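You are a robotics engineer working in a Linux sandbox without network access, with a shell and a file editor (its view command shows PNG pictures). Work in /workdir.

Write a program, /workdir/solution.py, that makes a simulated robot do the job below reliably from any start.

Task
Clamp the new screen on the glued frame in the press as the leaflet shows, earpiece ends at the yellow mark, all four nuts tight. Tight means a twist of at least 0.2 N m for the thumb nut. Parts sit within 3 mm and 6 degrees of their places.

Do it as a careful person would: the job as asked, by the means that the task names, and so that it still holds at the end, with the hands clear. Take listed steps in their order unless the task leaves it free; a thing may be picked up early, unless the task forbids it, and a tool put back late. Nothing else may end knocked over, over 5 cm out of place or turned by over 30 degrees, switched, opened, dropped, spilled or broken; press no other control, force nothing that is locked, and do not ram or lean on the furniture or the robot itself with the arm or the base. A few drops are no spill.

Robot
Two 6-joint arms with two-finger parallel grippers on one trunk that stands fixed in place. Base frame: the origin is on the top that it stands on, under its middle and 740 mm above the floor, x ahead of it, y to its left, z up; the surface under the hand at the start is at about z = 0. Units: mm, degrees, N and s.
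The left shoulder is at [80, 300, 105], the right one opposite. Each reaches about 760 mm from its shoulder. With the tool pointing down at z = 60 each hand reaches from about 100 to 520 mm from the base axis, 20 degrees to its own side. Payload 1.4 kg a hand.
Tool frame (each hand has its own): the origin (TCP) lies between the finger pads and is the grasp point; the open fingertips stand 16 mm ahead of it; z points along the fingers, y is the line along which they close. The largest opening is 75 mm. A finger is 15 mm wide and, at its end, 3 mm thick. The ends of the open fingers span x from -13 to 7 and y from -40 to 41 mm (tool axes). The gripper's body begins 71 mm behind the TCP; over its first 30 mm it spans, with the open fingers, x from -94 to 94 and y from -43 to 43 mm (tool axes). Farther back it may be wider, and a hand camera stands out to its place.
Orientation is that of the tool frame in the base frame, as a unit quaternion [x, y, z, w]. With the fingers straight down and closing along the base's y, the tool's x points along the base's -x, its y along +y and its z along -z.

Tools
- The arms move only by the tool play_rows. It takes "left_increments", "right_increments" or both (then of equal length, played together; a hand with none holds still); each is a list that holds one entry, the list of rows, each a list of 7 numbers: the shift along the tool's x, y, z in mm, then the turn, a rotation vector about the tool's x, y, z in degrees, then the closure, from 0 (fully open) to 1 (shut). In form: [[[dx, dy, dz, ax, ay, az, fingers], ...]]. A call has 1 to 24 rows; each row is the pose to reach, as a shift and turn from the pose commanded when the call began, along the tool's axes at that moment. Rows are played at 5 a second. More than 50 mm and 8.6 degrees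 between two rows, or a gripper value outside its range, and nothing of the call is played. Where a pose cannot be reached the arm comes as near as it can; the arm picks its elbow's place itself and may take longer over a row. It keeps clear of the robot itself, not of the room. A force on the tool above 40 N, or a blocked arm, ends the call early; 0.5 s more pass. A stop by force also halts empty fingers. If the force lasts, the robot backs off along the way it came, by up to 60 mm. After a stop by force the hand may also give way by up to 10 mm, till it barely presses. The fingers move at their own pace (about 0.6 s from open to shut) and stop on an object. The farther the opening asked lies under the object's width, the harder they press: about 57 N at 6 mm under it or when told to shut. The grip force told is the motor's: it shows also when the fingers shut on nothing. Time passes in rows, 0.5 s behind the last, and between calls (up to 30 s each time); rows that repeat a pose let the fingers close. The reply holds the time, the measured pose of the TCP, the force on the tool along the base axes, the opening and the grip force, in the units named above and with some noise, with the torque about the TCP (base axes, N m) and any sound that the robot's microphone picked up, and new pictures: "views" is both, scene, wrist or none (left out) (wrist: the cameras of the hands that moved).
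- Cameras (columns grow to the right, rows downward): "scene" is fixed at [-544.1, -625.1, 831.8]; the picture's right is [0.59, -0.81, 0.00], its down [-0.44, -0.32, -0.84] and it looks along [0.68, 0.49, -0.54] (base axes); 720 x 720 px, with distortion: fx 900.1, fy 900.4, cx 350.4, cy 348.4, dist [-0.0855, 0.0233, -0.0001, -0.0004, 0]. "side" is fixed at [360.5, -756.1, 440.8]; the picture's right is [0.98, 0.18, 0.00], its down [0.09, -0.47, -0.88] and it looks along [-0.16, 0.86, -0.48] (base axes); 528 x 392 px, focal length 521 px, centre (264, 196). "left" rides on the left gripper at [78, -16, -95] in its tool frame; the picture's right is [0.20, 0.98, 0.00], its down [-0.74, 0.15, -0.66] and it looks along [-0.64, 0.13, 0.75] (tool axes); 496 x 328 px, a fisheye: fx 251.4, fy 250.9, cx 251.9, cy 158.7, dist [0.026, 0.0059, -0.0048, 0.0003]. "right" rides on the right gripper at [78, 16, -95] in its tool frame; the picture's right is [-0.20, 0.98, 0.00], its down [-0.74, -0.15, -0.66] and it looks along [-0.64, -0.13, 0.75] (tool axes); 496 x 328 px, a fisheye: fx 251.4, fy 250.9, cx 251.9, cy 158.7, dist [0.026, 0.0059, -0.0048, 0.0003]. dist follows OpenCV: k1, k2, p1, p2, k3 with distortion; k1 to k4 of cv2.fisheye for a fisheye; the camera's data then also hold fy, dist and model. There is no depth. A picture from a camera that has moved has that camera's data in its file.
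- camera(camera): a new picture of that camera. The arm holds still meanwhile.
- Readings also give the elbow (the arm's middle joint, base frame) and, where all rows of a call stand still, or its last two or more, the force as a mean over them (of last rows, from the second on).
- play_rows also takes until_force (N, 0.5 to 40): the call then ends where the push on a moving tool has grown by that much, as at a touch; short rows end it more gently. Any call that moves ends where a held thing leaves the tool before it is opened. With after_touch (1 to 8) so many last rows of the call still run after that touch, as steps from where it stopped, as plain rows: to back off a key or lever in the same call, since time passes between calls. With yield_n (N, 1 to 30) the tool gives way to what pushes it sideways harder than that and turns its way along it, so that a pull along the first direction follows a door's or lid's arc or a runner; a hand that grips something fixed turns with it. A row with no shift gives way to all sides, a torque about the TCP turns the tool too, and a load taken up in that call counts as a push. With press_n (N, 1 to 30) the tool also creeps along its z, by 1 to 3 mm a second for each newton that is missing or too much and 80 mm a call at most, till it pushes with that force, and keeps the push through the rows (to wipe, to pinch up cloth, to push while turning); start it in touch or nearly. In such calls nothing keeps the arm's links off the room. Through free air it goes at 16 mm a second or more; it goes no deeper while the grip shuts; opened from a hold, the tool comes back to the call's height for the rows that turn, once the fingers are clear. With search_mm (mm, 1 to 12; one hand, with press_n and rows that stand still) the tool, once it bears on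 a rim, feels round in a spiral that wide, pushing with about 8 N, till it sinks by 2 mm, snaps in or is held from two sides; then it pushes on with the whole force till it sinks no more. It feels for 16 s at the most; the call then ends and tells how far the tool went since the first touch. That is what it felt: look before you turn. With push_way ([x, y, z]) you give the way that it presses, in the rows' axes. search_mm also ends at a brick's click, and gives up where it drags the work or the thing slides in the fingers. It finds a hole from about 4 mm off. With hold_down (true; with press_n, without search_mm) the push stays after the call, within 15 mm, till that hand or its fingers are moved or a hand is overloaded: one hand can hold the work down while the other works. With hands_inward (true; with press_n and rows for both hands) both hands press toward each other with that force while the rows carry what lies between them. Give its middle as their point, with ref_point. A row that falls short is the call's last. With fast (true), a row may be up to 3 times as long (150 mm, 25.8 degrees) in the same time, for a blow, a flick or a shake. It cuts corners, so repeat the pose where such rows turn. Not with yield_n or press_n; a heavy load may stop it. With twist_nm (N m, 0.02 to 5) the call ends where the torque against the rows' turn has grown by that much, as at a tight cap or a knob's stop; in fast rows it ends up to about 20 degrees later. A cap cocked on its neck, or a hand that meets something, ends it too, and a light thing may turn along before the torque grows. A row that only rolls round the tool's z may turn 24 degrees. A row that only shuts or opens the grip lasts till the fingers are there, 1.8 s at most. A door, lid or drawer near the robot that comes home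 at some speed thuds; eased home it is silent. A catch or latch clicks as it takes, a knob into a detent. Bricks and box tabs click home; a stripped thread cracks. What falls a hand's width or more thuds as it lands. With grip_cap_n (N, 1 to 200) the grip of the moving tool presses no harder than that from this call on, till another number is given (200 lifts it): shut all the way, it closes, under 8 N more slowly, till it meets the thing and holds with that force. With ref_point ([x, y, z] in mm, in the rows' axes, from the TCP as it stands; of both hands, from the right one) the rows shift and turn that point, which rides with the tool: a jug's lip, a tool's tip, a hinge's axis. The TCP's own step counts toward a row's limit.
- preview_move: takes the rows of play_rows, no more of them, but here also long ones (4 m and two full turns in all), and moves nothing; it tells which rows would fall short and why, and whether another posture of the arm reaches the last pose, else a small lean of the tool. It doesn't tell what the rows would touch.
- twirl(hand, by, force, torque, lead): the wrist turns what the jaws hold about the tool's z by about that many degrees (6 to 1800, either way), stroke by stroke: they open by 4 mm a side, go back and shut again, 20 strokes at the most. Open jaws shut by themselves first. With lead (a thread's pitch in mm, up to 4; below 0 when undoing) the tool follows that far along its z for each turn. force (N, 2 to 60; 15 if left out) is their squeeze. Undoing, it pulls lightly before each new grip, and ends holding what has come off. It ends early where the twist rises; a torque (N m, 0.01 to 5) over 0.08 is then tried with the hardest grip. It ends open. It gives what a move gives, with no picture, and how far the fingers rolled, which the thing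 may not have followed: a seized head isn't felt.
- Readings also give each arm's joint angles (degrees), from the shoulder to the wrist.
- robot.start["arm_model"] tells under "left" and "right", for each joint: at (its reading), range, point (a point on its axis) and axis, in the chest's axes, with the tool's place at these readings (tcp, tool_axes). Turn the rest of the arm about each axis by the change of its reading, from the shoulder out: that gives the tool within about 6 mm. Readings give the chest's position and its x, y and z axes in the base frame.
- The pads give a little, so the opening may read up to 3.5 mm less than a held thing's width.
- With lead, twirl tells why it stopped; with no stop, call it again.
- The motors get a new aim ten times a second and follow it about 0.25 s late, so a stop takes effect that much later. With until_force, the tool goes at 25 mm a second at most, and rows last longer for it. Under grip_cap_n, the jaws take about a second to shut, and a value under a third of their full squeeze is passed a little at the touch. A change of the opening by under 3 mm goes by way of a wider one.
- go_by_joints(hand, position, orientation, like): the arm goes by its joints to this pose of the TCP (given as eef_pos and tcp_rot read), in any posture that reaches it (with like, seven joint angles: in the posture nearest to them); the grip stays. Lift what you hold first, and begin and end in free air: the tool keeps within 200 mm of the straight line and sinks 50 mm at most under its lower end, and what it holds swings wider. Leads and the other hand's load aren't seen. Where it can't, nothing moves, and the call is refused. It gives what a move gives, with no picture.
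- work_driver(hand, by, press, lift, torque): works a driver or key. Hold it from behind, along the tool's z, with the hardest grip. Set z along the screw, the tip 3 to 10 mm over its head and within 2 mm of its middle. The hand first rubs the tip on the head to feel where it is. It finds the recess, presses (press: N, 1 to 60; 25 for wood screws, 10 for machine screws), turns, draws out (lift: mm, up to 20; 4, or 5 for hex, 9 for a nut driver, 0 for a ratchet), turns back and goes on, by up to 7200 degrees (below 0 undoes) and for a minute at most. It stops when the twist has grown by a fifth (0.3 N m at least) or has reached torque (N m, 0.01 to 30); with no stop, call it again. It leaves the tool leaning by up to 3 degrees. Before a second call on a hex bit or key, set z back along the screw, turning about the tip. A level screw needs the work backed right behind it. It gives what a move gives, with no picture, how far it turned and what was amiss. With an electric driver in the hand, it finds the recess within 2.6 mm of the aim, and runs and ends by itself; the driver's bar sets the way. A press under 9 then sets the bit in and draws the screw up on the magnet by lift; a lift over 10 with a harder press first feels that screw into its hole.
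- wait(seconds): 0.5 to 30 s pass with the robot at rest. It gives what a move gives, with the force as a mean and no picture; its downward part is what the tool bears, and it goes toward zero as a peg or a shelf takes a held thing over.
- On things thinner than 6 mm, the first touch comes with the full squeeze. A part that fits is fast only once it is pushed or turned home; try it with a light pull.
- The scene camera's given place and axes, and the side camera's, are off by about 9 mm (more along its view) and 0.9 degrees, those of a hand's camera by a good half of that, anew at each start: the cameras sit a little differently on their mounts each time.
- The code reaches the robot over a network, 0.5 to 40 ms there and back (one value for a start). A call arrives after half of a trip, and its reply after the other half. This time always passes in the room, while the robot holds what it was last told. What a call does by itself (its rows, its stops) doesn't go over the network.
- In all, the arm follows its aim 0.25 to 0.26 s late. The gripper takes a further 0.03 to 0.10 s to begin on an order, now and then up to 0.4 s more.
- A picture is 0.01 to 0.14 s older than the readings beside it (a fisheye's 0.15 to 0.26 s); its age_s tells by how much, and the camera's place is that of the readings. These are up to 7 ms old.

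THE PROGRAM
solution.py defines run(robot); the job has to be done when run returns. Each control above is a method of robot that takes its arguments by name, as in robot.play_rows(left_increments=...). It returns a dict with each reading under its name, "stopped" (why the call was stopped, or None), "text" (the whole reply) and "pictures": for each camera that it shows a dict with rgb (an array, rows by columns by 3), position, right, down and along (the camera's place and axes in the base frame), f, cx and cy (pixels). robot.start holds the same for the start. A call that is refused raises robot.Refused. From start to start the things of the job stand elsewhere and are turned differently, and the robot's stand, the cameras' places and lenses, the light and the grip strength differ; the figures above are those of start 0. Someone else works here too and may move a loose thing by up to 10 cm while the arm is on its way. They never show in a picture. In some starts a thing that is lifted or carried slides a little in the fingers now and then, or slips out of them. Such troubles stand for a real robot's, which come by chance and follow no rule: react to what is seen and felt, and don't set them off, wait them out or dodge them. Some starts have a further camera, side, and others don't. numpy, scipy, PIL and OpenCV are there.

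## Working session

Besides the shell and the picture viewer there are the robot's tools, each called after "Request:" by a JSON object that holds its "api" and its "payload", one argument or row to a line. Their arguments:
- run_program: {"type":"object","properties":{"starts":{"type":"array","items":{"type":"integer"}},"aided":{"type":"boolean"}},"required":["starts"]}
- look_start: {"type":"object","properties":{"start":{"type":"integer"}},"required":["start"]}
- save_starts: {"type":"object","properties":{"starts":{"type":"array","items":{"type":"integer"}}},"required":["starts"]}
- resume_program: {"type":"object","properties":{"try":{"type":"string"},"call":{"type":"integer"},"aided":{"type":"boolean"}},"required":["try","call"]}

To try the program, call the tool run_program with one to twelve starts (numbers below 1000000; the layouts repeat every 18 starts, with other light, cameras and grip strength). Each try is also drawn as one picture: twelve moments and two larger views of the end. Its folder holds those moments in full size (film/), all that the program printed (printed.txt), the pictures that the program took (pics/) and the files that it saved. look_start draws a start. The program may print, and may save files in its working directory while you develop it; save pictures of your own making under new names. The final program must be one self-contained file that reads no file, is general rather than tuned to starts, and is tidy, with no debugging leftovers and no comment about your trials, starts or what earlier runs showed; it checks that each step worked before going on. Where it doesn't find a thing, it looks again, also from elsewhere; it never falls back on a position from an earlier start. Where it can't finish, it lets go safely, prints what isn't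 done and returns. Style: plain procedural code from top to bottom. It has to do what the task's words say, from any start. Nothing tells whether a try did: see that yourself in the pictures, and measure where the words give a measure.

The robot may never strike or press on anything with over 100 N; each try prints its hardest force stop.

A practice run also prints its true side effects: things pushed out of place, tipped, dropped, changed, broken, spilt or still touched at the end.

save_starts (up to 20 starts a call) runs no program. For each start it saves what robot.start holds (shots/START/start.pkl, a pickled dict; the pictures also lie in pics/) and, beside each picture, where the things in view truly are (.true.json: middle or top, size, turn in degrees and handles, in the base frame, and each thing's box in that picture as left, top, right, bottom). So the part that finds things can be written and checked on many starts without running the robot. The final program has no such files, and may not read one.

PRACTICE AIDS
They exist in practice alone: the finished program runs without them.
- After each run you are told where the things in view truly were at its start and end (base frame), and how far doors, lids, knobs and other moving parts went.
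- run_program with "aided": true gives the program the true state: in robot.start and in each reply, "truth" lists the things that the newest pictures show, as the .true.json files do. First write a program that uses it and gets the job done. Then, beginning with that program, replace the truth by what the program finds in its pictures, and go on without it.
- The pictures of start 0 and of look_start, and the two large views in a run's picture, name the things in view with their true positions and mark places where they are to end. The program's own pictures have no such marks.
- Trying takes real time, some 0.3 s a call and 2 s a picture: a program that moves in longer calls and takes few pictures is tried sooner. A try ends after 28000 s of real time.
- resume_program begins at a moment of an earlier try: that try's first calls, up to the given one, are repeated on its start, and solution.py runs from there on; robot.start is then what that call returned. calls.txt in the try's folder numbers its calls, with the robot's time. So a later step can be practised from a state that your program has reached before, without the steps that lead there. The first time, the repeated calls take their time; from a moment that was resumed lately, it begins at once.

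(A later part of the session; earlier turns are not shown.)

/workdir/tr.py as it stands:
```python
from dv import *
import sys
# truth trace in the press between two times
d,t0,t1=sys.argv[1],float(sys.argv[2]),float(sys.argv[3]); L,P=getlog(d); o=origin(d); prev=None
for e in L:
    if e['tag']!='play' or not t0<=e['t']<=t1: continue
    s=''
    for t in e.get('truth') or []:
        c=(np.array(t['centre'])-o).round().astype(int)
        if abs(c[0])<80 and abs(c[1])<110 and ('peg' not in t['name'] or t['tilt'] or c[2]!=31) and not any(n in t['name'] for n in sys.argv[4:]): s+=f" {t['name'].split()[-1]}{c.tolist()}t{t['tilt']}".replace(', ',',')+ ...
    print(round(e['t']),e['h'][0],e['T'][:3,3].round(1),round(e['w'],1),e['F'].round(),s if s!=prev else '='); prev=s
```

View /workdir/runs/030_start14/film.png

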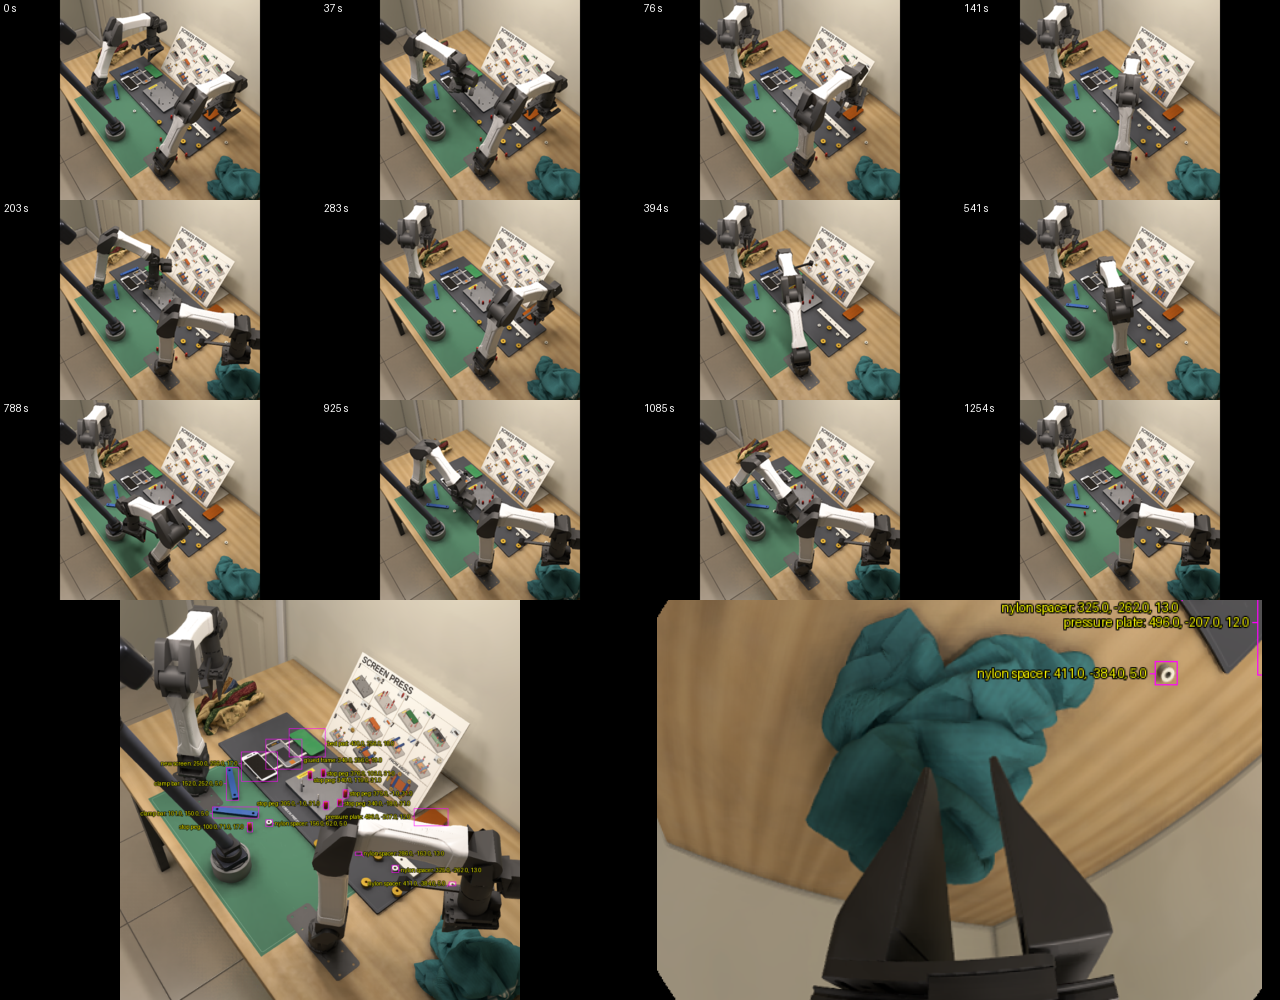

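```bash
cd /workdir && for r in 32 50 68; do echo ==== $r; awk '/^rake/{f=1} f' runs/030_start$r/notes.txt | grep -v "bearings\|preview\|^  held.*\] $" | cut -c1-200 | head -62; done
```

```text
==== 32
rake stop peg [-233.76 -261.17   22.  ] ('left', array([11.22, -4.26,  0.  ]), (24.81176573778099))
  travel right 0.25 3
  travel left 0.0 1
  close fit [0.1  0.13 0.  ] ((0.85), (1.0), (1.0))
  settle [ 0.42 -0.13  0.62] [-0.02 -0.13  0.06 -0.08  0.    0.03]
  grip 17.1 [ 0.3 -0.2  0.1] 38 tilt 7.0 True 0.22
  travel left 0.25 3
  settle [ -2.17  -0.26 -16.04] [-0.18  1.2   0.98 -1.35  0.19  0.01]
  settle [ -3.63   2.19 -10.16] [-0.36  2.46  0.93 -1.07  0.69 -0.  ]
  settle [-7.48  5.35 -5.98] [-0.73  2.86  0.91  0.08  1.93  0.02]
  stop: None ["left hand out of reach, approached as far as the arm can: row 2 (row 2: the arm would meet the robot's body; short by 5.0 mm and 1.0 degrees)"]
SETBACK the left arm did not get through: out of reach
== call 220 t 445.0 08:04:55 cpu 96
  held 41 164 0.19 [ 1.18  0.25 -0.4  -0.08 -0.44 -0.56] slid 0.77 [  0.4    0.38   1.84  -0.14 -25.44   0.34] SLID
  set down 0.56 [-240.  100.    5.] 1.0
  travel left 0.0 1
  settle [10.37 -3.4   6.77] [ 0.2   0.41  0.1   0.31 -0.02  0.06]
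  settle [ 0.75 -1.88  2.  ] [ 0.19 -0.04 -0.03  0.34 -0.03 -0.  ]
  settle [-0.11 -0.93  0.77] [ 0.2  -0.09 -0.08  0.36  0.05 -0.01]
  settle [-0.72  0.31 -0.87] [ 0.02 -0.1   0.    0.23  0.04 -0.02]
  close fit [-1.64  1.44  0.  ] ((0.84), (1.0), (1.0))
  travel left 0.0 1
  sits [-1.35 -2.83 -0.07] [ 1.   -0.66 -0.  ] 0.15 123 0.0
== call 280 t 552.8 08:06:23 cpu 113
rake stop peg [-234.44 -261.02   22.  ] ('left', array([11.29, -4.08,  0.  ]), (26.978420519579306))
  travel right 0.0 1
  close fit [-0.02  0.55  0.  ] ((0.87), (1.0), (1.0))
  travel right 0.0 1
  travel left 0.0 1
  close fit [-0.46  1.92  0.  ] ((0.82), (1.0), (1.0))
  settle [-0.1   0.18 -0.69] [-0.08 -0.05  0.09 -0.09 -0.07 -0.01]
  grip 16.8 [0.3 0.3 1.4] 38 tilt 7.0 True 0.01
  held 68 169 0.33 [-1.23  0.36 -1.63 -0.12 -1.52 -0.7 ] slid 0.79 [ -1.89   0.37   3.01  -0.13 -18.46   0.27] SLID
  set down 0.03 [-240.  100.    5.] 1.0
  travel left 0.0 1
  held 69 162 0.36 [-0.58  0.24  0.57 -0.08 -2.19 -0.58] slid 0.8 [  1.84   0.18   0.22  -0.23 -13.72   0.15] SLID
  settle [-0.33  0.73  1.98] [ 0.08 -0.03 -0.01  0.48  0.02 -0.01]
  settle [-0.12  0.    0.83] [ 0.09 -0.03 -0.07  0.62  0.05  0.03]
  settle [-0.02 -0.99 -0.48] [ 0.07  0.04 -0.11  0.56  0.09  0.03]
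  close fit [-0.53  2.73  0.  ] ((0.89), (0.99), (1.0))
  travel left 0.0 1
  travel right 0.0 1
  close fit [ 0.05 -0.13  0.  ] ((0.86), (1.0), (1.0))
== call 311 t 637.6 08:07:33 cpu 139
stop peg right [-234.41 -260.6    22.  ] 1.0 True 19.97
== call 322 t 660.2 08:08:18 cpu 160
rake stop peg [-234.41 -260.6    22.  ] ('left', array([10.92, -4.97,  0.  ]), (27.393136064378737))
  travel right 0.0 1
  close fit [-0.02  0.05  0.  ] ((0.83), (1.0), (1.0))
  travel right 0.0 1
  travel left 0.0 1
  close fit [-0.93  2.26  0.  ] ((0.83), (1.0), (1.0))
  settle [-0.49 -0.21 -0.1 ] [-0.1  -0.02  0.02 -0.03 -0.05 -0.07]
  grip 17.1 [0.  0.5 1.6] 38 tilt 7.0 True 0.02
  held 63 172 0.3 [-1.32  0.38 -1.22 -0.13 -1.19 -0.74] slid 0.79 [ -2.23   0.41   3.2   -0.14 -19.2    0.29] SLID
  travel left 122.14 3
  settle [-1.1  -1.5  -1.21] [-0.13  0.15 -0.06 -0.08  0.24 -0.21]
  settle [-0.86 -0.72  1.95] [-0.15  0.07 -0.06 -0.11  0.31 -0.21]
  settle [-0.29 -1.42  3.11] [-0.17 -0.02 -0.19 -0.11  0.35 -0.1 ]
  shoved 17.38 0.0 [0.1 3.  1.1]
  shoved -15.72 17.38 [-0.3  0.9 -1.3]
  set down 0.56 [-240.  100.    5.] 1.0
==== 50
rake stop peg [-233.37 -261.08   22.  ] ('left', array([11.29, -4.07,  0.  ]), (23.826641617559645))
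  travel right 0.25 3
  travel left 0.0 1
  close fit [ 0.75 -0.59  0.  ] ((0.89), (1.0), (1.0))
  settle [-0.18 -0.1  -0.36] [-0.02  0.    0.03 -0.03 -0.03 -0.07]
  grip 17.0 [ 0.1 -0.3  1. ] 38 tilt 14.0 True 0.58
  travel left 0.25 3
  settle [ -9.41   4.97 -11.31] [-0.54  0.66  0.92 -0.    1.48 -0.03]
  settle [-12.3    6.92  -9.09] [-1.21  1.41  1.09  1.2   2.86  0.1 ]
  settle [-12.87   7.39  -8.8 ] [-1.92  1.92  1.58  2.25  2.86  0.27]
  shoved 1.42 0.0 [ 4.  -0.3  7.1]
  set down 0.56 [-240.  100.    5.] 1.0
  travel left 0.0 1
  held 53 176 0.24 [ 1.87  0.42 -0.89 -0.28 -1.07 -1.04] slid 0.82 [  1.31   0.26   1.87  -0.18 -25.78   0.14] SLID
  settle [ 18.82 -13.55   3.84] [ 0.03  0.21 -0.1   0.63  0.27  0.02]
  settle [ 1.89 -2.32  0.41] [ 0.08  0.01 -0.15  0.3   0.19  0.04]
  settle [0.41 0.01 0.53] [ 0.12 -0.09 -0.15  0.3   0.16 -0.01]
  settle [ 0.05  1.12 -0.89] [ 0.14 -0.08 -0.05  0.26  0.1  -0.07]
  settle [-0.52  0.71  0.19] [ 0.12 -0.09 -0.03  0.32  0.1  -0.07]
  close fit [-1.37  1.44  0.  ] ((0.87), (0.98), (1.0))
  travel left 0.0 1
  travel right 0.0 1
  close fit [-19.96   7.61  16.  ] ((0.88), (1.0), (1.0))
== call 253 t 516.9 08:05:54 cpu 114
rake stop peg [-233.98 -260.46   22.  ] ('left', array([11.53, -3.31,  0.  ]), (28.924777419651317))
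  travel right 0.0 1
  travel left 0.0 1
  close fit [-0.79  1.59  0.  ] ((0.88), (1.0), (1.0))
  settle [-0.43  0.66 -0.67] [-0.09 -0.08  0.11 -0.05 -0.05  0.  ]
  grip 17.0 [0.5 0.2 0.1] 38 tilt 7.0 True 0.02
  held 64 170 0.29 [-1.41  0.37 -1.49 -0.09 -1.24 -0.55] slid 0.81 [ -1.56   0.28   2.74  -0.11 -19.1    0.41] SLID
  travel left 121.02 3
  settle [ 3.06 -5.6  -2.9 ] [-0.07  0.22  0.08 -1.39 -0.14 -0.79]
  settle [-1.8  -1.84  3.77] [-0.1   0.19 -0.34 -1.21  0.32 -0.58]
  settle [-0.43 -2.16  4.32] [-0.11  0.1  -0.63 -1.18  0.53 -0.58]
  shoved 17.54 0.0 [-1.7  5.5 -1.2]
  shoved -2.35 17.54 [-0.8  4.  -0.8]
  set down 0.56 [-240.  100.    5.] 1.0
  travel left 88.96 3
  held 48 160 0.24 [ 0.27  1.02 -1.06 -0.38  0.56  0.82] slid 0.76 [-1.42  0.39 -0.64 -0.42 16.91  0.68] SLID
  settle [-0.85  8.95 -1.5 ] [-0.14 -0.01 -0.13 -0.01  0.01 -0.13]
  settle [ 0.24  1.02 -0.18] [-0.18  0.01 -0.12  0.05 -0.12 -0.05]
  settle [ 0.06  0.82 -0.48] [-0.13 -0.01 -0.06  0.05 -0.11 -0.01]
  close fit [-2.81  3.18  0.  ] ((0.82), (1.0), (1.0))
  travel left 0.0 1
  travel right 0.0 1
  close fit [ 0.46 -3.48 -0.58] ((0.8), (1.0), (0.0))
== call 303 t 619.2 08:07:28 cpu 141
rake stop peg [-219.91 -284.13    5.42] None
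shove stop peg right [-219.91 -284.13    5.42] [16.31 73.21  0.  ] 16.79
  travel right 0.0 1
  close fit [-0.34 -0.82  0.67] ((0.82), (1.0), (0.01))
  travel right 0.0 1
  settle [ 0.77  0.71 -0.74] [ 0.01  0.03 -0.   -0.12 -0.03  0.03]
  shoved 3.54 0.0 [0.2 0.3 1.3]
  close fit [ -7.47  -7.05 -15.66] ((0.84), (1.0), (0.01))
== call 317 t 681.0 08:09:12 cpu 195
stop peg right [-212.31 -222.21    6.34] 0.01 False 16.99
  travel right 0.0 1
  close fit [ 0.34 -0.42 -0.8 ] ((0.87), (1.0), (0.0))
  settle [-0.17  0.88 -1.22] [ 0.11  0.05  0.09 -0.3  -0.04  0.2 ]
  settle [ 0.36  0.   -1.43] [ 0.07  0.09  0.2  -0.48 -0.06  0.13]
==== 68
rake stop peg [-233.58 -261.16   22.  ] ('left', array([11.23, -4.23,  0.  ]), (23.790039284378622))
  travel right 0.25 3
  travel left 0.0 1
  close fit [ 0.51 -0.43  0.  ] ((0.84), (1.0), (1.0))
  settle [-1.48 -0.97 -0.5 ] [-0.09 -0.11  0.15 -0.01 -0.05 -0.  ]
  settle [-1.29 -0.78 -0.1 ] [-0.17 -0.21  0.25  0.01 -0.1  -0.04]
  settle [-0.09 -0.2  -0.31] [-0.18 -0.23  0.29 -0.03 -0.07 -0.01]
  grip 17.2 [-0.2  0.3  0.9] 38 tilt 14.0 True 0.58
  travel left 0.25 3
  settle [  1.67  -3.11 -14.03] [-0.08  1.43  0.34 -1.17 -0.05  0.07]
  settle [ 1.56 -1.7  -9.37] [-0.07  2.12  0.9  -2.41 -0.23  0.07]
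  stop: None ["left hand out of reach, approached as far as the arm can: row 1 (row 1: the arm would meet the robot's body; short by 4.0 mm and 0.0 degrees)"]
SETBACK the left arm did not get through: out of reach
== call 226 t 464.2 08:04:56 cpu 91
  held 29 161 0.14 [ 2.22 -0.17  0.48 -0.17 -0.74 -0.71] slid 0.74 [  1.39   0.29   1.48  -0.18 -29.07   0.34] SLID
  set down 0.56 [-240.  100.    5.] 1.0
  travel left 0.0 1
  settle [-0.8   1.94 12.51] [ 0.1   0.17 -0.03  0.37 -0.17  0.1 ]
  settle [-1.3  -0.66  1.96] [ 0.03 -0.26 -0.04  0.46  0.04 -0.07]
  settle [ 0.49 -0.9   0.91] [ 0.12 -0.3  -0.12  0.5   0.15  0.2 ]
  settle [-0.64  0.99 -2.39] [ 0.12 -0.13  0.13  0.18  0.16  0.16]
  settle [-0.18 -0.19  0.78] [ 0.05 -0.1   0.04  0.36  0.12 -0.01]
  close fit [-2.01  1.02  0.  ] ((0.87), (0.99), (1.0))
  travel left 0.0 1
  sits [-0.58 -3.8   0.57] [0.77 0.05 0.02] 0.15 116 0.0
== call 287 t 577.0 08:06:28 cpu 108
rake stop peg [-234.95 -260.94   22.  ] ('left', array([11.22, -4.25,  0.  ]), (27.540824096253324))
  travel right 0.0 1
  close fit [0.93 0.47 0.  ] ((0.89), (1.0), (1.0))
  travel right 0.0 1
  travel left 0.0 1
  close fit [ 0.36 -0.45  0.  ] ((0.83), (1.0), (1.0))
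  settle [ 0.87 -1.15  0.43] [ 0.04  0.15 -0.13 -0.01 -0.    0.16]
  settle [ 0.68 -1.25  0.39] [ 0.07  0.22 -0.22 -0.05 -0.02  0.16]
  settle [-0.46 -0.04 -0.49] [ 0.    0.24 -0.18 -0.08 -0.05  0.01]
  grip 16.9 [ 0.1  0.1 -0.8] 38 tilt 7.0 True 0.02
  held 65 153 0.34 [-0.29  0.46 -0.84 -0.13 -0.57 -0.84] slid 0.8 [ -0.45   0.36   1.96  -0.18 -16.3    0.18] SLID
  travel left 111.83 3
  settle [-1.43 -0.26  1.85] [-0.    0.17 -0.19 -0.06  0.3   0.08]
  settle [-1.53  0.73  1.82] [-0.06 -0.15  0.11 -0.11  0.35  0.06]
  settle [-0.31 -0.55  4.27] [-0.08 -0.48  0.07 -0.06  0.35  0.07]
  shoved 2.41 0.0 [ 0.3  0.3 -0.4]
  set down 0.56 [-240.  100.    5.] 1.0
  travel left 93.34 3
  held 111 147 0.57 [-0.15  0.36  0.85 -0.08 -2.07 -0.75] slid 0.8 [ 0.59  0.26  1.4  -0.27 -8.37  0.23] SLID
  settle [1.32 1.61 0.23] [ 0.15 -0.15 -0.04  0.37  0.03  0.04]
  settle [-0.35  0.69 -0.7 ] [ 0.2  -0.13  0.05  0.32  0.08  0.06]
  settle [-0.21  0.2   0.06] [ 0.19 -0.14  0.07  0.32  0.09  0.1 ]
  close fit [-0.32  1.92  0.  ] ((0.88), (1.0), (1.0))
  travel left 0.0 1
  travel right 0.0 1
  close fit [ 3.   -6.67 -0.59] ((0.85), (1.0), (0.01))
== call 332 t 696.3 08:08:06 cpu 134
rake stop peg [-221.62 -284.34    5.41] None
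shove stop peg right [-221.62 -284.34    5.41] [23.6  71.19  0.  ] 18.75
  travel right 0.0 1
  close fit [ 0.2  -0.59  0.61] ((0.81), (1.0), (0.01))
  travel right 0.0 1
  settle [ 0.74 -0.44 -2.4 ] [ 0.05  0.16  0.09 -0.18  0.12  0.03]
  settle [ 0.19 -0.21 -0.73] [ 0.15  0.26  0.09 -0.24  0.22  0.09]
  shoved 7.04 0.0 [ 0.  -0.5  0.7]
  shoved -2.33 7.04 [ 0.4 -1.4  0.7]
```

```bash
cd /workdir && sed -n 1,110p src/d_parts.py | cut -c1-200; python fin.py 030_start20 030_start2 030_start23 030_start41 030_start32 030_start68 | cut -c1-200
```

```text
# ---------------------------------------------------------------- the parts
# A part's frame lies in the middle of its coloured body, z up, y along its length toward the earpiece end.
# body: its convex hull; solid: that with its stem; foot: the height of its frame over what it stands on; bores: its
# holes, as radius and centre; cue, edge: its colour and the cue for its outline; marks: what it looks like from
# above, as colour, points and weight.

def patch(half_x, half_y, height, centre=(0, 0)):
    grid = np.meshgrid(np.arange(-half_x, half_x + 0.1, 2), np.arange(-half_y, half_y + 0.1, 2), height)
    return np.stack(grid, -1).reshape(-1, 3) + [*centre, 0]


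def round_kind(name, cue, body, bore, stem=(0, 0), edge=None):
    radius, _, half = body.max(0)
    marks = [(cue, np.vstack([ring(share * radius, half) for share in (0.6, 0.8)]), 1),
             (cue, np.vstack([ring(radius + gap, 0) for gap in (6, 9)]), -1)]
    return Record(name=name, cue=cue, edge=edge or cue, body=body, solid=np.vstack([body, ring(stem[0], -half - stem[1])]),
                  marks=marks, half=half, foot=half + stem[1], width=2 * radius, length=2 * radius, round=True,
                  symmetric=True, bores=[(bore, (0, 0))] if bore else [])


def long_kind(name, cue, width, length, height, rounding, marks=(), bores=()):
    def rim(gap):
        return sample_line(oblong(width / 2 + gap, length / 2 + gap, height / 2, rounding=rounding), 2)[0]

    body = slab(width / 2, length / 2, -height / 2, height / 2, rounding=rounding)
    own = [(cue, rim(-1.2), 0.6), *marks] if marks else [(cue, patch(width / 2 - 2, length / 2 - 2, height / 2), 1)]
    return Record(name=name, cue=cue, edge=cue, body=body, solid=body, marks=own + [(cue, np.vstack([rim(8), rim(12)]), -1)],
                  half=height / 2, foot=height / 2, width=width, length=length, round=False, symmetric=not marks, bores=bores)


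PEG = round_kind('stop peg', crimson, lathe((6, -12), (6, 5), (3, 12)), None, stem=(2.8, 10), edge=ruddy)
PAD = long_kind('bed pad', grassy, 58, 124, 6, 8)
FRAME = long_kind('glued frame', white, 58, 124, 7, 8, [(orange, patch(5, 5, 1, (0, -48)), 0.6)])
SCREEN = long_kind('new screen', white, 58, 124, 4, 8, [
    (white, np.vstack([patch(22, 0, 2, (0, y)) for y in (49.5, 59)]), 0.5), (white, patch(20, 0, 2, (0, -49.5)), -0.4),
    (orange, patch(4, 52, 2), -4)])
PLATE = long_kind('pressure plate', orange, 58, 124, 12, 8)
BAR = long_kind('clamp bar', azure, 18, 128, 10, 1, bores=[(3.8, (0, 52)), (3.8, (0, -52))])
SPACER = round_kind('spacer', white, lathe((8, -4.5), (8, 4.5)), 3.4, edge=paler)
NUT = round_kind('thumb nut', brassy, lathe((13, -4), (13, 4)), 3.2, stem=(7, 6), edge=burnished)
KINDS = [PEG, PAD, FRAME, SCREEN, PLATE, BAR, SPACER, NUT]   # in the order of the leaflet
LIGHT, FLAT = (PAD, FRAME, SCREEN), (PAD, FRAME, SCREEN, PLATE)

PEG.goals = [shift(x, y, PRESS_TOP + PEG.half) for x, y in HOLES]
PAD.goals, FRAME.goals, SCREEN.goals, PLATE.goals = ([shift(0, 0, height)] for height in (27, 33.5, 37, 45))
BAR.goals = [shift(0, y, 56) @ turn('z', np.pi / 2) for y in (38, -38)]
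SPACER.goals = [shift(x, y, 65.5) for x, y in STUDS]
NUT.goals = [shift(x, y, 80) for x, y in STUDS]

# What is known of the table: the leaflet's pose, and as records of kind and pose the loose parts, those in the press
# and those that a closer look did not bear out.
TABLE = Record(leaflet=shift(152, 0, 0) @ turn('y', np.radians(30)), loose=[], placed=[], mistaken=[])
LEAFLET = np.array([[0, 210, 320], [0, 210, 0], [0, -210, 0], [0, -210, 320.0]])


def solid(part):
    return apply(part.pose, part.kind.solid)


def enter_part(heights, part):
    """Enter a part in a map; a long one in slices, since it may lean."""
    kind = part.kind
    if kind.round or part.pose[2, 2] > 0.999:
        raise_map(heights, solid(part))
    else:
        for x in np.linspace(-1, 1, 4) * kind.width * 3 / 8:
            for y in np.linspace(-1, 1, 8) * kind.length * 7 / 16:
                raise_map(heights, apply(part.pose, slab(kind.width / 8, kind.length / 16, -kind.half, kind.half, (x, y))))


def floor_map(without=None):
    """Heights of all that a part can lie on."""
    heights = np.zeros(MAP_SIZE, np.float32)
    for body in [MAT, PRESS, RACK, oblong(125, 4, RAIL_TOP, (0, 170)), oblong(125, 4, RAIL_TOP, (0, 240))]:
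        raise_map(heights, body)
    for part in TABLE.placed:
        if part is not without:
            enter_part(heights, part)
    return heights


def table_map(without=None):
    """Heights of the station and of all parts but one."""
    heights = floor_map(without)
    for stud in STUDS:
        raise_map(heights, ring(3, STUD_TOP, stud))
    for part in TABLE.loose:
        if part is not without:
            enter_part(heights, part)
    return heights


def nut_edges(eye, step):
    """The outline of a nut's wheel and stem, and the near rim and bore of the face in view, which tell the way it leans."""
    def bare(points, radius, bottom, top):
        x, y, z = np.moveaxis(points[:, None] + unit(eye - points)[:, None] * np.arange(-26, 27)[:, None], -1, 0)
        return ~np.any((np.hypot(x, y) < radius + 1) & (z > bottom - 1) & (z < top + 1), 1)

    edges, way = [], unit(eye)
    pieces = (12.8 - 0.4 * ramp(abs(way[2]), 0.8, 1), -4, 4), (7, -10, -4)   # from straight above its ridges hardly show
    for (radius, bottom, top), other in (pieces, pieces[::-1]):
        points, directions = sample_line(outline(lathe((radius, bottom), (radius, top)), eye), 1.5 * step)
        edges.append((points, directions, gleaming, bare(points, *other)))
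    if step < 1.4 and abs(way[2]) > max(0.25, 0.4 * step):
        points, directions = sample_line(ring(12.8, 4 * np.sign(way[2])), 1.5 * step)
        edges.append((points, directions, any_change, points[:, :2] @ way[:2] > 4 * step))
        for radius, height in [(3.2, 4)] if way[2] > 0 else [(3.2, -10), (7, -10)]:
            points, directions = sample_line(ring(radius, height), max(0.7, step))
030_start20 pad:0 0 0 0 0 0 | frame:0 0 0 0 0 0 | scree:0 0 0 0 0 16 | end 0 0 0 0 0 16
     {'pad': ([0, 0, 27], 0, 91.0), 'frame': ([-1, 0, 33], 0, -90.0), 'screen': ([-1, 1, 37], 0, -90.0), 'plate': ([1, -1, 45], 0, -90.0)}
030_start2 pad:0 0 0 0 0 0 | frame:0 0 0 0 0 0 | scree:0 0 0 0 0 0 | end 0 0 0 0 0 0
     {'pad': ([-1, -1, 27], 0, 90.0), 'frame': ([-1, -1, 33], 0, -90.0), 'screen': ([-1, -1, 37], 0, -90.0), 'plate': ([-1, 0, 45], 0, -90.0)}
030_start23 pad:0 0 0 0 0 0 | frame:0 0 0 0 0 4 | scree:0 0 0 0 0 4 | end 0 0 0 3 0 2
     {'pad': ([0, -1, 27], 0, 90.0), 'frame': ([0, 0, 33], 0, -91.0), 'screen': ([0, -1, 37], 0, -91.0), 'plate': ([0, -2, 45], 0, 90.0)}
030_start41 pad:0 0 0 0 0 0 | frame:0 0 0 0 0 0 | scree:0 0 0 0 0 0 | end 0 0 0 1 0 0
     {'pad': ([-1, -1, 27], 0, 90.0), 'frame': ([0, -1, 33], 0, -90.0), 'screen': ([-1, 0, 37], 0, -90.0), 'plate': ([-1, -2, 45], 0, 90.0)}
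030_start32 pad:0 0 0 0 0 0 | frame:0 0 0 0 0 1 | scree:0 0 0 0 0 1 | end 0 0 0 3 0 1
     {'pad': ([-1, 0, 27], 0, -90.0), 'frame': ([-1, 0, 33], 0, -90.0), 'screen': ([-1, 0, 37], 0, -90.0), 'plate': ([1, -1, 45], 0, 90.0)}
030_start68 pad:0 0 0 0 0 0 | frame:0 0 0 0 0 0 | scree:0 18 0 0 0 0 | end 0 0 1 0 0 0
     {'pad': ([0, 1, 27], 0, -90.0), 'frame': ([0, 2, 33], 0, -90.0), 'screen': ([0, 2, 37], 0, -90.0), 'plate': ([0, 2, 45], 0, 89.0)}
```

```bash
cd /workdir && awk '/^new screen/{f=1} f' runs/030_start20/notes.txt | cut -c1-200 | head -50;  awk '/^new screen/{f=1} f' runs/030_start68/notes.txt | cut -c1-200 | head -40
```

```text
new screen left [-90.11 205.06  17.  ] 1.0 True 3.5
  travel left 0.25 3
  bearings 85 98 [-0.74  0.2   0.5 ] [0.07 0.03 0.07]
  close fit [-0.22  0.32  0.  ] ((0.93), (1.05), (1.0))
  settle [-1.08  0.47  0.04] [ 0.02 -0.15  0.15 -0.05 -0.02  0.04]
  grip 56.7 [0.4 0.5 1.3] 75 tilt 7.0 True 2.96
  held 158 192 0.76 [-0.79 -0.1   0.02 -0.05  0.17  0.02] slid 0.76 [-0.9  -0.07  0.27 -0.01  0.29  0.01] 
  bearings 50 65 [-1.01  0.75  1.13] [-0.15  0.05  0.11]
  goal [ 0.  0. 37.] 2.94
  travel left 0.25 3
  held 133 191 0.63 [ 0.01 -0.11  0.01  0.01  0.03  0.05] slid 0.64 [-0.11 -0.08  0.31  0.02  0.04  0.06] 
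  bearings 110 112 [ 0.33  0.48 -0.47] [ 0.04 -0.03 -0.08]
  settle [-0.43 -1.39 -0.65] [-0.17 -0.07  0.1  -0.05 -0.08 -0.11]
  held 154 192 0.7 [ 0.04 -0.1   0.02 -0.    0.01  0.04] slid 0.71 [-0.08 -0.07  0.31 -0.03 -0.02  0.04] 
  bearings 92 94 [ 0.24  0.15 -0.05] [ 0.    0.04 -0.14]
  rehearsed [-1.51 -0.06 -2.64] [0. 0. 0.]
  rehearsed [-0.85  1.52  0.  ] [1.21 0.05 2.11]
  rehearsed [-0.14 -0.21 -0.97] [ 1.89 -1.17  2.11]
  nestled 10 [ 0.35 -0.64 -0.05] [ 0.2 -0.7  0.5] [-0.08  0.08]
  nestled 7 [ 0.15 -0.64  0.12] [-0.4 -0.3  0. ] [0. 0.]
  bearings 115 117 [-0.73 -0.24  0.07] [0.06 0.1  0.19]
  sits [-0.84  0.67 -0.1 ] [-0.13  0.24  0.36] 0.95 136 0.92
== call 271 t 511.6 08:04:42 cpu 64
pressure plate right [  88.75 -215.08   14.  ] 1.0 True 4.5
  travel left 0.25 3
  travel right 0.0 1
  bearings 178 189 [ 0.29 -0.12 -0.66] [0.17 0.13 0.16]
  close fit [-0.54  0.7   0.  ] ((0.9), (0.92), (1.0))
  settle [-0.79  0.02 -0.7 ] [-0.02  0.11 -0.12  0.18 -0.1  -0.07]
  grip 57.0 [ 0.  -0.3  0.7] 75 tilt 28.0 True 3.96
  settle [2.26 2.44 7.6 ] [ 0.01 -0.53 -0.21 -0.09 -0.34 -0.06]
  settle [1.68 1.85 5.82] [ 0.02 -0.97 -0.3  -0.28 -0.51  0.18]
  settle [0.55 0.66 2.75] [ 0.04 -1.07 -0.37 -0.25 -0.52  0.1 ]
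  held 174 192 0.83 [-1.43 -0.01  0.48  0.04  0.13  0.06] slid 0.83 [-1.53 -0.05  0.7   0.06  0.14  0.05] 
  bearings 139 156 [-0.28  0.6   0.61] [-0.06  0.13 -0.05]
  goal [ 0.  0. 45.] 1.32
  travel right 0.5 3
  held 174 198 0.76 [-0.05  0.15  0.18  0.19  0.21  0.12] slid 0.77 [-0.17  0.14  0.4   0.18  0.22  0.1 ] 
  bearings 84 85 [ 0.62 -0.41 -0.52] [ 0.07  0.01 -0.04]
  settle [3.61 2.   2.18] [ 0.01 -0.68 -1.59 -0.14 -0.4   0.07]
  settle [ 0.36 -0.37 -6.16] [ 0.   -0.55 -0.96 -0.68 -0.38  0.03]
  settle [ 0.04 -1.06 -3.54] [-0.01 -0.48 -0.73 -0.73 -0.32 -0.02]
  held 178 196 0.82 [-0.01  0.12 -0.1   0.13 -0.11  0.15] slid 0.83 [ 0.01  0.13 -0.14  0.12 -0.11  0.15] 
  bearings 87 89 [ 0.47  0.61 -0.22] [ 0.08  0.03 -0.04]
  rehearsed [-0.9   0.62 -2.54] [0. 0. 0.]
  rehearsed [-1.8   0.54 -2.31] [ 0.72 -0.49  2.03]
  rehearsed [ 1.17 -0.13  0.5 ] [ 2.15 -0.92  3.87]
  rehearsed [ 0.86 -0.22 -1.19] [ 1.57 -0.86  3.62]
  rehearsed [ 0.93 -0.44  0.29] [ 1.14 -0.75  4.22]
  rehearsed [-0.44 -0.71  1.31] [ 0.67 -0.53  4.07]
new screen left [-91.33 205.26  17.  ] 1.0 True 3.34
  travel left 0.25 3
  bearings 82 98 [-1.88 -0.23  0.35] [-0.03 -0.08  0.15]
  close fit [ 1.31 -1.16  0.  ] ((0.92), (1.04), (1.0))
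  settle [ 2.18 -0.77  0.45] [ 0.    0.07 -0.1  -0.09  0.    0.12]
  settle [ 0.32  0.8  -0.9 ] [ 0.1   0.12 -0.04 -0.15 -0.    0.27]
  grip 56.8 [ 1.2  0.  -0.2] 75 tilt 7.0 True 2.8
  held 152 178 0.78 [-0.86 -0.11  0.03 -0.14  0.18  0.26] slid 0.8 [-0.98 -0.07  0.31 -0.09  0.33  0.26] 
  bearings 52 64 [-1.3  -0.07  0.84] [-0.08  0.02  0.15]
  goal [ 0.  0. 37.] 2.78
  travel left 0.25 3
  held 138 177 0.65 [ 0.03 -0.13  0.03 -0.01  0.05  0.35] slid 0.66 [-0.17 -0.08  0.51 -0.04  0.08  0.37] 
  bearings 116 117 [ 0.56  0.93 -0.9 ] [ 0.27 -0.08 -0.14]
  settle [-1.55 -0.68 -0.18] [-0.1   0.07  0.04 -0.19 -0.03  0.14]
  held 131 176 0.66 [ 0.02 -0.15  0.01  0.03  0.04  0.33] slid 0.67 [-0.11 -0.12  0.28 -0.02  0.05  0.34] 
  bearings 97 97 [-0.04  0.69 -0.23] [ 0.1   0.04 -0.19]
  rehearsed [-1.03  0.21 -2.64] [0. 0. 0.]
  rehearsed [ 0.32 -0.45 -0.35] [ 0.83 -0.17  2.11]
  rehearsed [-0.57 -0.63 -0.46] [0.57 0.19 2.39]
  rehearsed [0.52 0.06 0.36] [0.86 0.51 2.62]
  nestled 10 [-0.17  0.2   0.73] [0.6 0.4 1. ] [-0.09  0.08]
  nestled 7 [-0.25  0.42  1.53] [-0.6 -0.3  0.9] [-0.09  0.08]
  bearings 145 148 [-0.67  0.04  0.08] [0.21 0.1  0.11]
  sits [0.05 0.18 0.42] [ 0.29 -0.56  0.22] 0.88 135 0.89
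== call 566 t 1245.0 08:18:25 cpu 246
pressure plate right [ 156.4  -257.07   14.  ] 1.0 True 4.74
  travel left 0.0 1
  travel right 0.0 1
  bearings 26 26 [ 0.4  -0.97 -0.76] [-0.01  0.09  0.2 ]
  close fit [-0.35 -0.12 -1.13] ((0.9), (1.0), (1.0))
  settle [-0.24  0.31 -1.93] [-0.01  0.13 -0.05  0.05 -0.08 -0.03]
  settle [0.81 0.73 0.93] [ 0.01  0.17 -0.2   0.14 -0.11 -0.02]
  settle [1.5  0.95 1.06] [ 0.04  0.16 -0.25  0.05 -0.11 -0.  ]
  grip 57.4 [-1.8 -0.1  0.4] 75 tilt 29.51 True 4.79
  settle [3.95 0.69 7.57] [ 0.04 -0.71 -0.13 -0.98 -0.02  0.02]
  settle [ 1.83 -0.33  4.42] [ 0.03 -1.05 -0.16 -1.14  0.04 -0.01]
  settle [1.48 0.14 2.05] [ 0.02 -1.08 -0.25 -1.17  0.02 -0.06]
  held 179 210 0.74 [-1.    0.17  1.46  0.01  0.29  0.05] slid 0.76 [-1.27  0.11  2.03  0.07  0.3  -0.02] 
  bearings 31 31 [ 0.42 -0.26 -0.13] [-0.06  0.11  0.12]
  goal [ 0.  0. 45.] 3.16
```

```bash
cd /workdir && python tr.py 030_start20 490 515 pad frame| cut -c1-200; python tr.py 030_start68 1222 1250 pad frame | cut -c1-200; python tr.py 030_start68 1250 1320 pad frame screen| grep -v "=$" | cut -c1-200
```

```text
490 l [-90.6 206.9  76.6] 56.7 [ 0. -1. -2.] 
494 l [  0.5   4.7 100.2] 56.7 [ 0.  0. -0.]  screen[1,2,87]t1y-90
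495 l [  0.4   4.7 100.1] 56.7 [ 1. -0. -0.] =
497 l [ 0.5  3.5 78.1] 56.7 [ 0. -1.  0.]  screen[0,1,64]t0y-90
498 l [ 0.5  3.5 78.2] 56.7 [-0.  0. -0.] =
501 l [-1.4  2.  64.9] 56.7 [0. 1. 0.]  screen[-2,-1,51]t0y-90
503 l [-0.7  3.6 67.5] 56.7 [1. 0. 0.]  screen[-1,0,54]t0y-90
506 l [ 0.   1.8 66.5] 56.7 [-1. -0. -0.]  screen[-1,-1,53]t0y-91
507 l [ 0.5  1.4 60.5] 56.7 [ 0. -1.  0.]  screen[0,-2,47]t0y-91
508 l [ 0.3  1.4 57.6] 56.7 [-0. -0.  0.]  screen[0,-2,44]t0y-91
509 l [ 0.3  1.3 56.8] 64.8 [-1.  1.  0.]  screen[-1,1,37]t0y-90 peg[-35,-56,36]t17 peg[-36,52,31]t1
511 l [-0.5  2.2 97.1] 64.8 [-0. -0.  0.]  screen[-1,1,37]t0y-90 peg[-35,-56,36]t17
512 l [-0.3  2.2 97. ] 64.8 [ 0.  0. -1.] =
1224 l [  1.6   2.2 100.3] 56.8 [-0.  0. -0.]  screen[2,1,86]t1y-90
1225 l [  1.6   2.  100.2] 56.8 [-0.  0.  1.] =
1228 l [ 1.7  2.5 78.6] 56.8 [ 0.  0. -1.]  screen[1,2,63]t0y-90
1228 l [ 1.7  2.5 78.6] 56.8 [-0.  1. -1.] =
1231 l [-0.8  2.  65.8] 56.8 [ 1. -1.  2.]  screen[-1,1,51]t0y-90
1234 l [ 0.5  1.4 68.1] 56.8 [ 0. -0.  0.]  screen[-1,0,53]t0y-91
1236 l [-0.4  1.2 68. ] 56.8 [ 0. -0. -0.]  screen[-2,0,53]t0y-91
1239 l [ 0.7  1.9 68.8] 56.8 [0. 0. 0.]  screen[-1,0,54]t0y-91
1240 l [-0.   2.  62.2] 56.8 [1. 0. 1.]  screen[-1,1,47]t0y-91
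1241 l [-0.1  2.2 60. ] 56.8 [-1. -0.  1.]  screen[-2,1,45]t0y-91
1243 l [-0.2  2.2 59.9] 65.0 [ 0. -0.  0.]  screen[0,1,37]t0y-90 peg[35,-46,36]t19
1244 l [  0.2   1.6 106.2] 65.0 [-1. -0. -2.]  screen[0,1,37]t0y-90 peg[35,-46,36]t18
1245 l [  0.3   1.5 106.3] 65.0 [-0. -1. -0.] =
1251 l [-86.7 408.3 162.2] 65.0 [2. 0. 1.]  peg[35,-46,36]t18
1287 r [  2.8 -14.9 102. ] 57.4 [ 2.  1. -1.]  plate[2,-1,89]t1y90 peg[35,-46,36]t18
1291 r [  1.7 -16.7  81.4] 57.4 [ 1.  1. -1.]  plate[1,-1,69]t1y90 peg[35,-46,36]t18
1293 r [  0.6 -16.5  81.2] 57.4 [-1. -0. -2.]  plate[0,0,70]t0y90 peg[35,-46,36]t18
1296 r [ -1.2 -16.6  70.8] 57.4 [ 0. -0. -2.]  plate[-1,-2,59]t0y90 peg[35,-46,36]t18
1299 r [ -0.3 -15.5  71.2] 57.4 [-0. -1. -2.]  plate[1,-1,60]t0y90 peg[35,-46,36]t18
1302 r [  0.1 -14.7  71.4] 57.4 [ 0.  1. -2.]  plate[2,0,60]t0y90 peg[35,-46,36]t18
1304 r [ -0.3 -16.   71. ] 57.4 [-1.  0. -1.]  plate[1,-2,59]t0y90 peg[35,-46,36]t18
1306 r [ -1.3 -16.5  62.6] 57.4 [ 0. -1. -2.]  plate[0,-2,51]t0y90 peg[0,-68,31]t5 peg[35,-47,36]t18
1307 r [ -0.5 -15.9  56.8] 57.4 [2. 0. 1.]  plate[1,-1,45]t0y90 peg[0,-69,32]t6 peg[36,-47,36]t18
1309 r [ -0.6 -16.3  56.5] 64.6 [0. 0. 0.]  plate[0,2,45]t0y89 peg[0,70,31]t1
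```

```bash
cd /workdir; grep -n "STAGES\|RELEASE" old/src_ctx*/f_handling.py | cut -c1-220
```

```text
old/src_ctx10/f_handling.py:313:STAGES = {PAD: (28, 20, 15, 2.5), FRAME: (22, 14, 9, 3), SCREEN: (17, 10, 7), PLATE: (13, 5, -3)}
old/src_ctx10/f_handling.py:333:    stages, aim, drift = STAGES[arm.held.kind], np.zeros(3), np.zeros(3)
```

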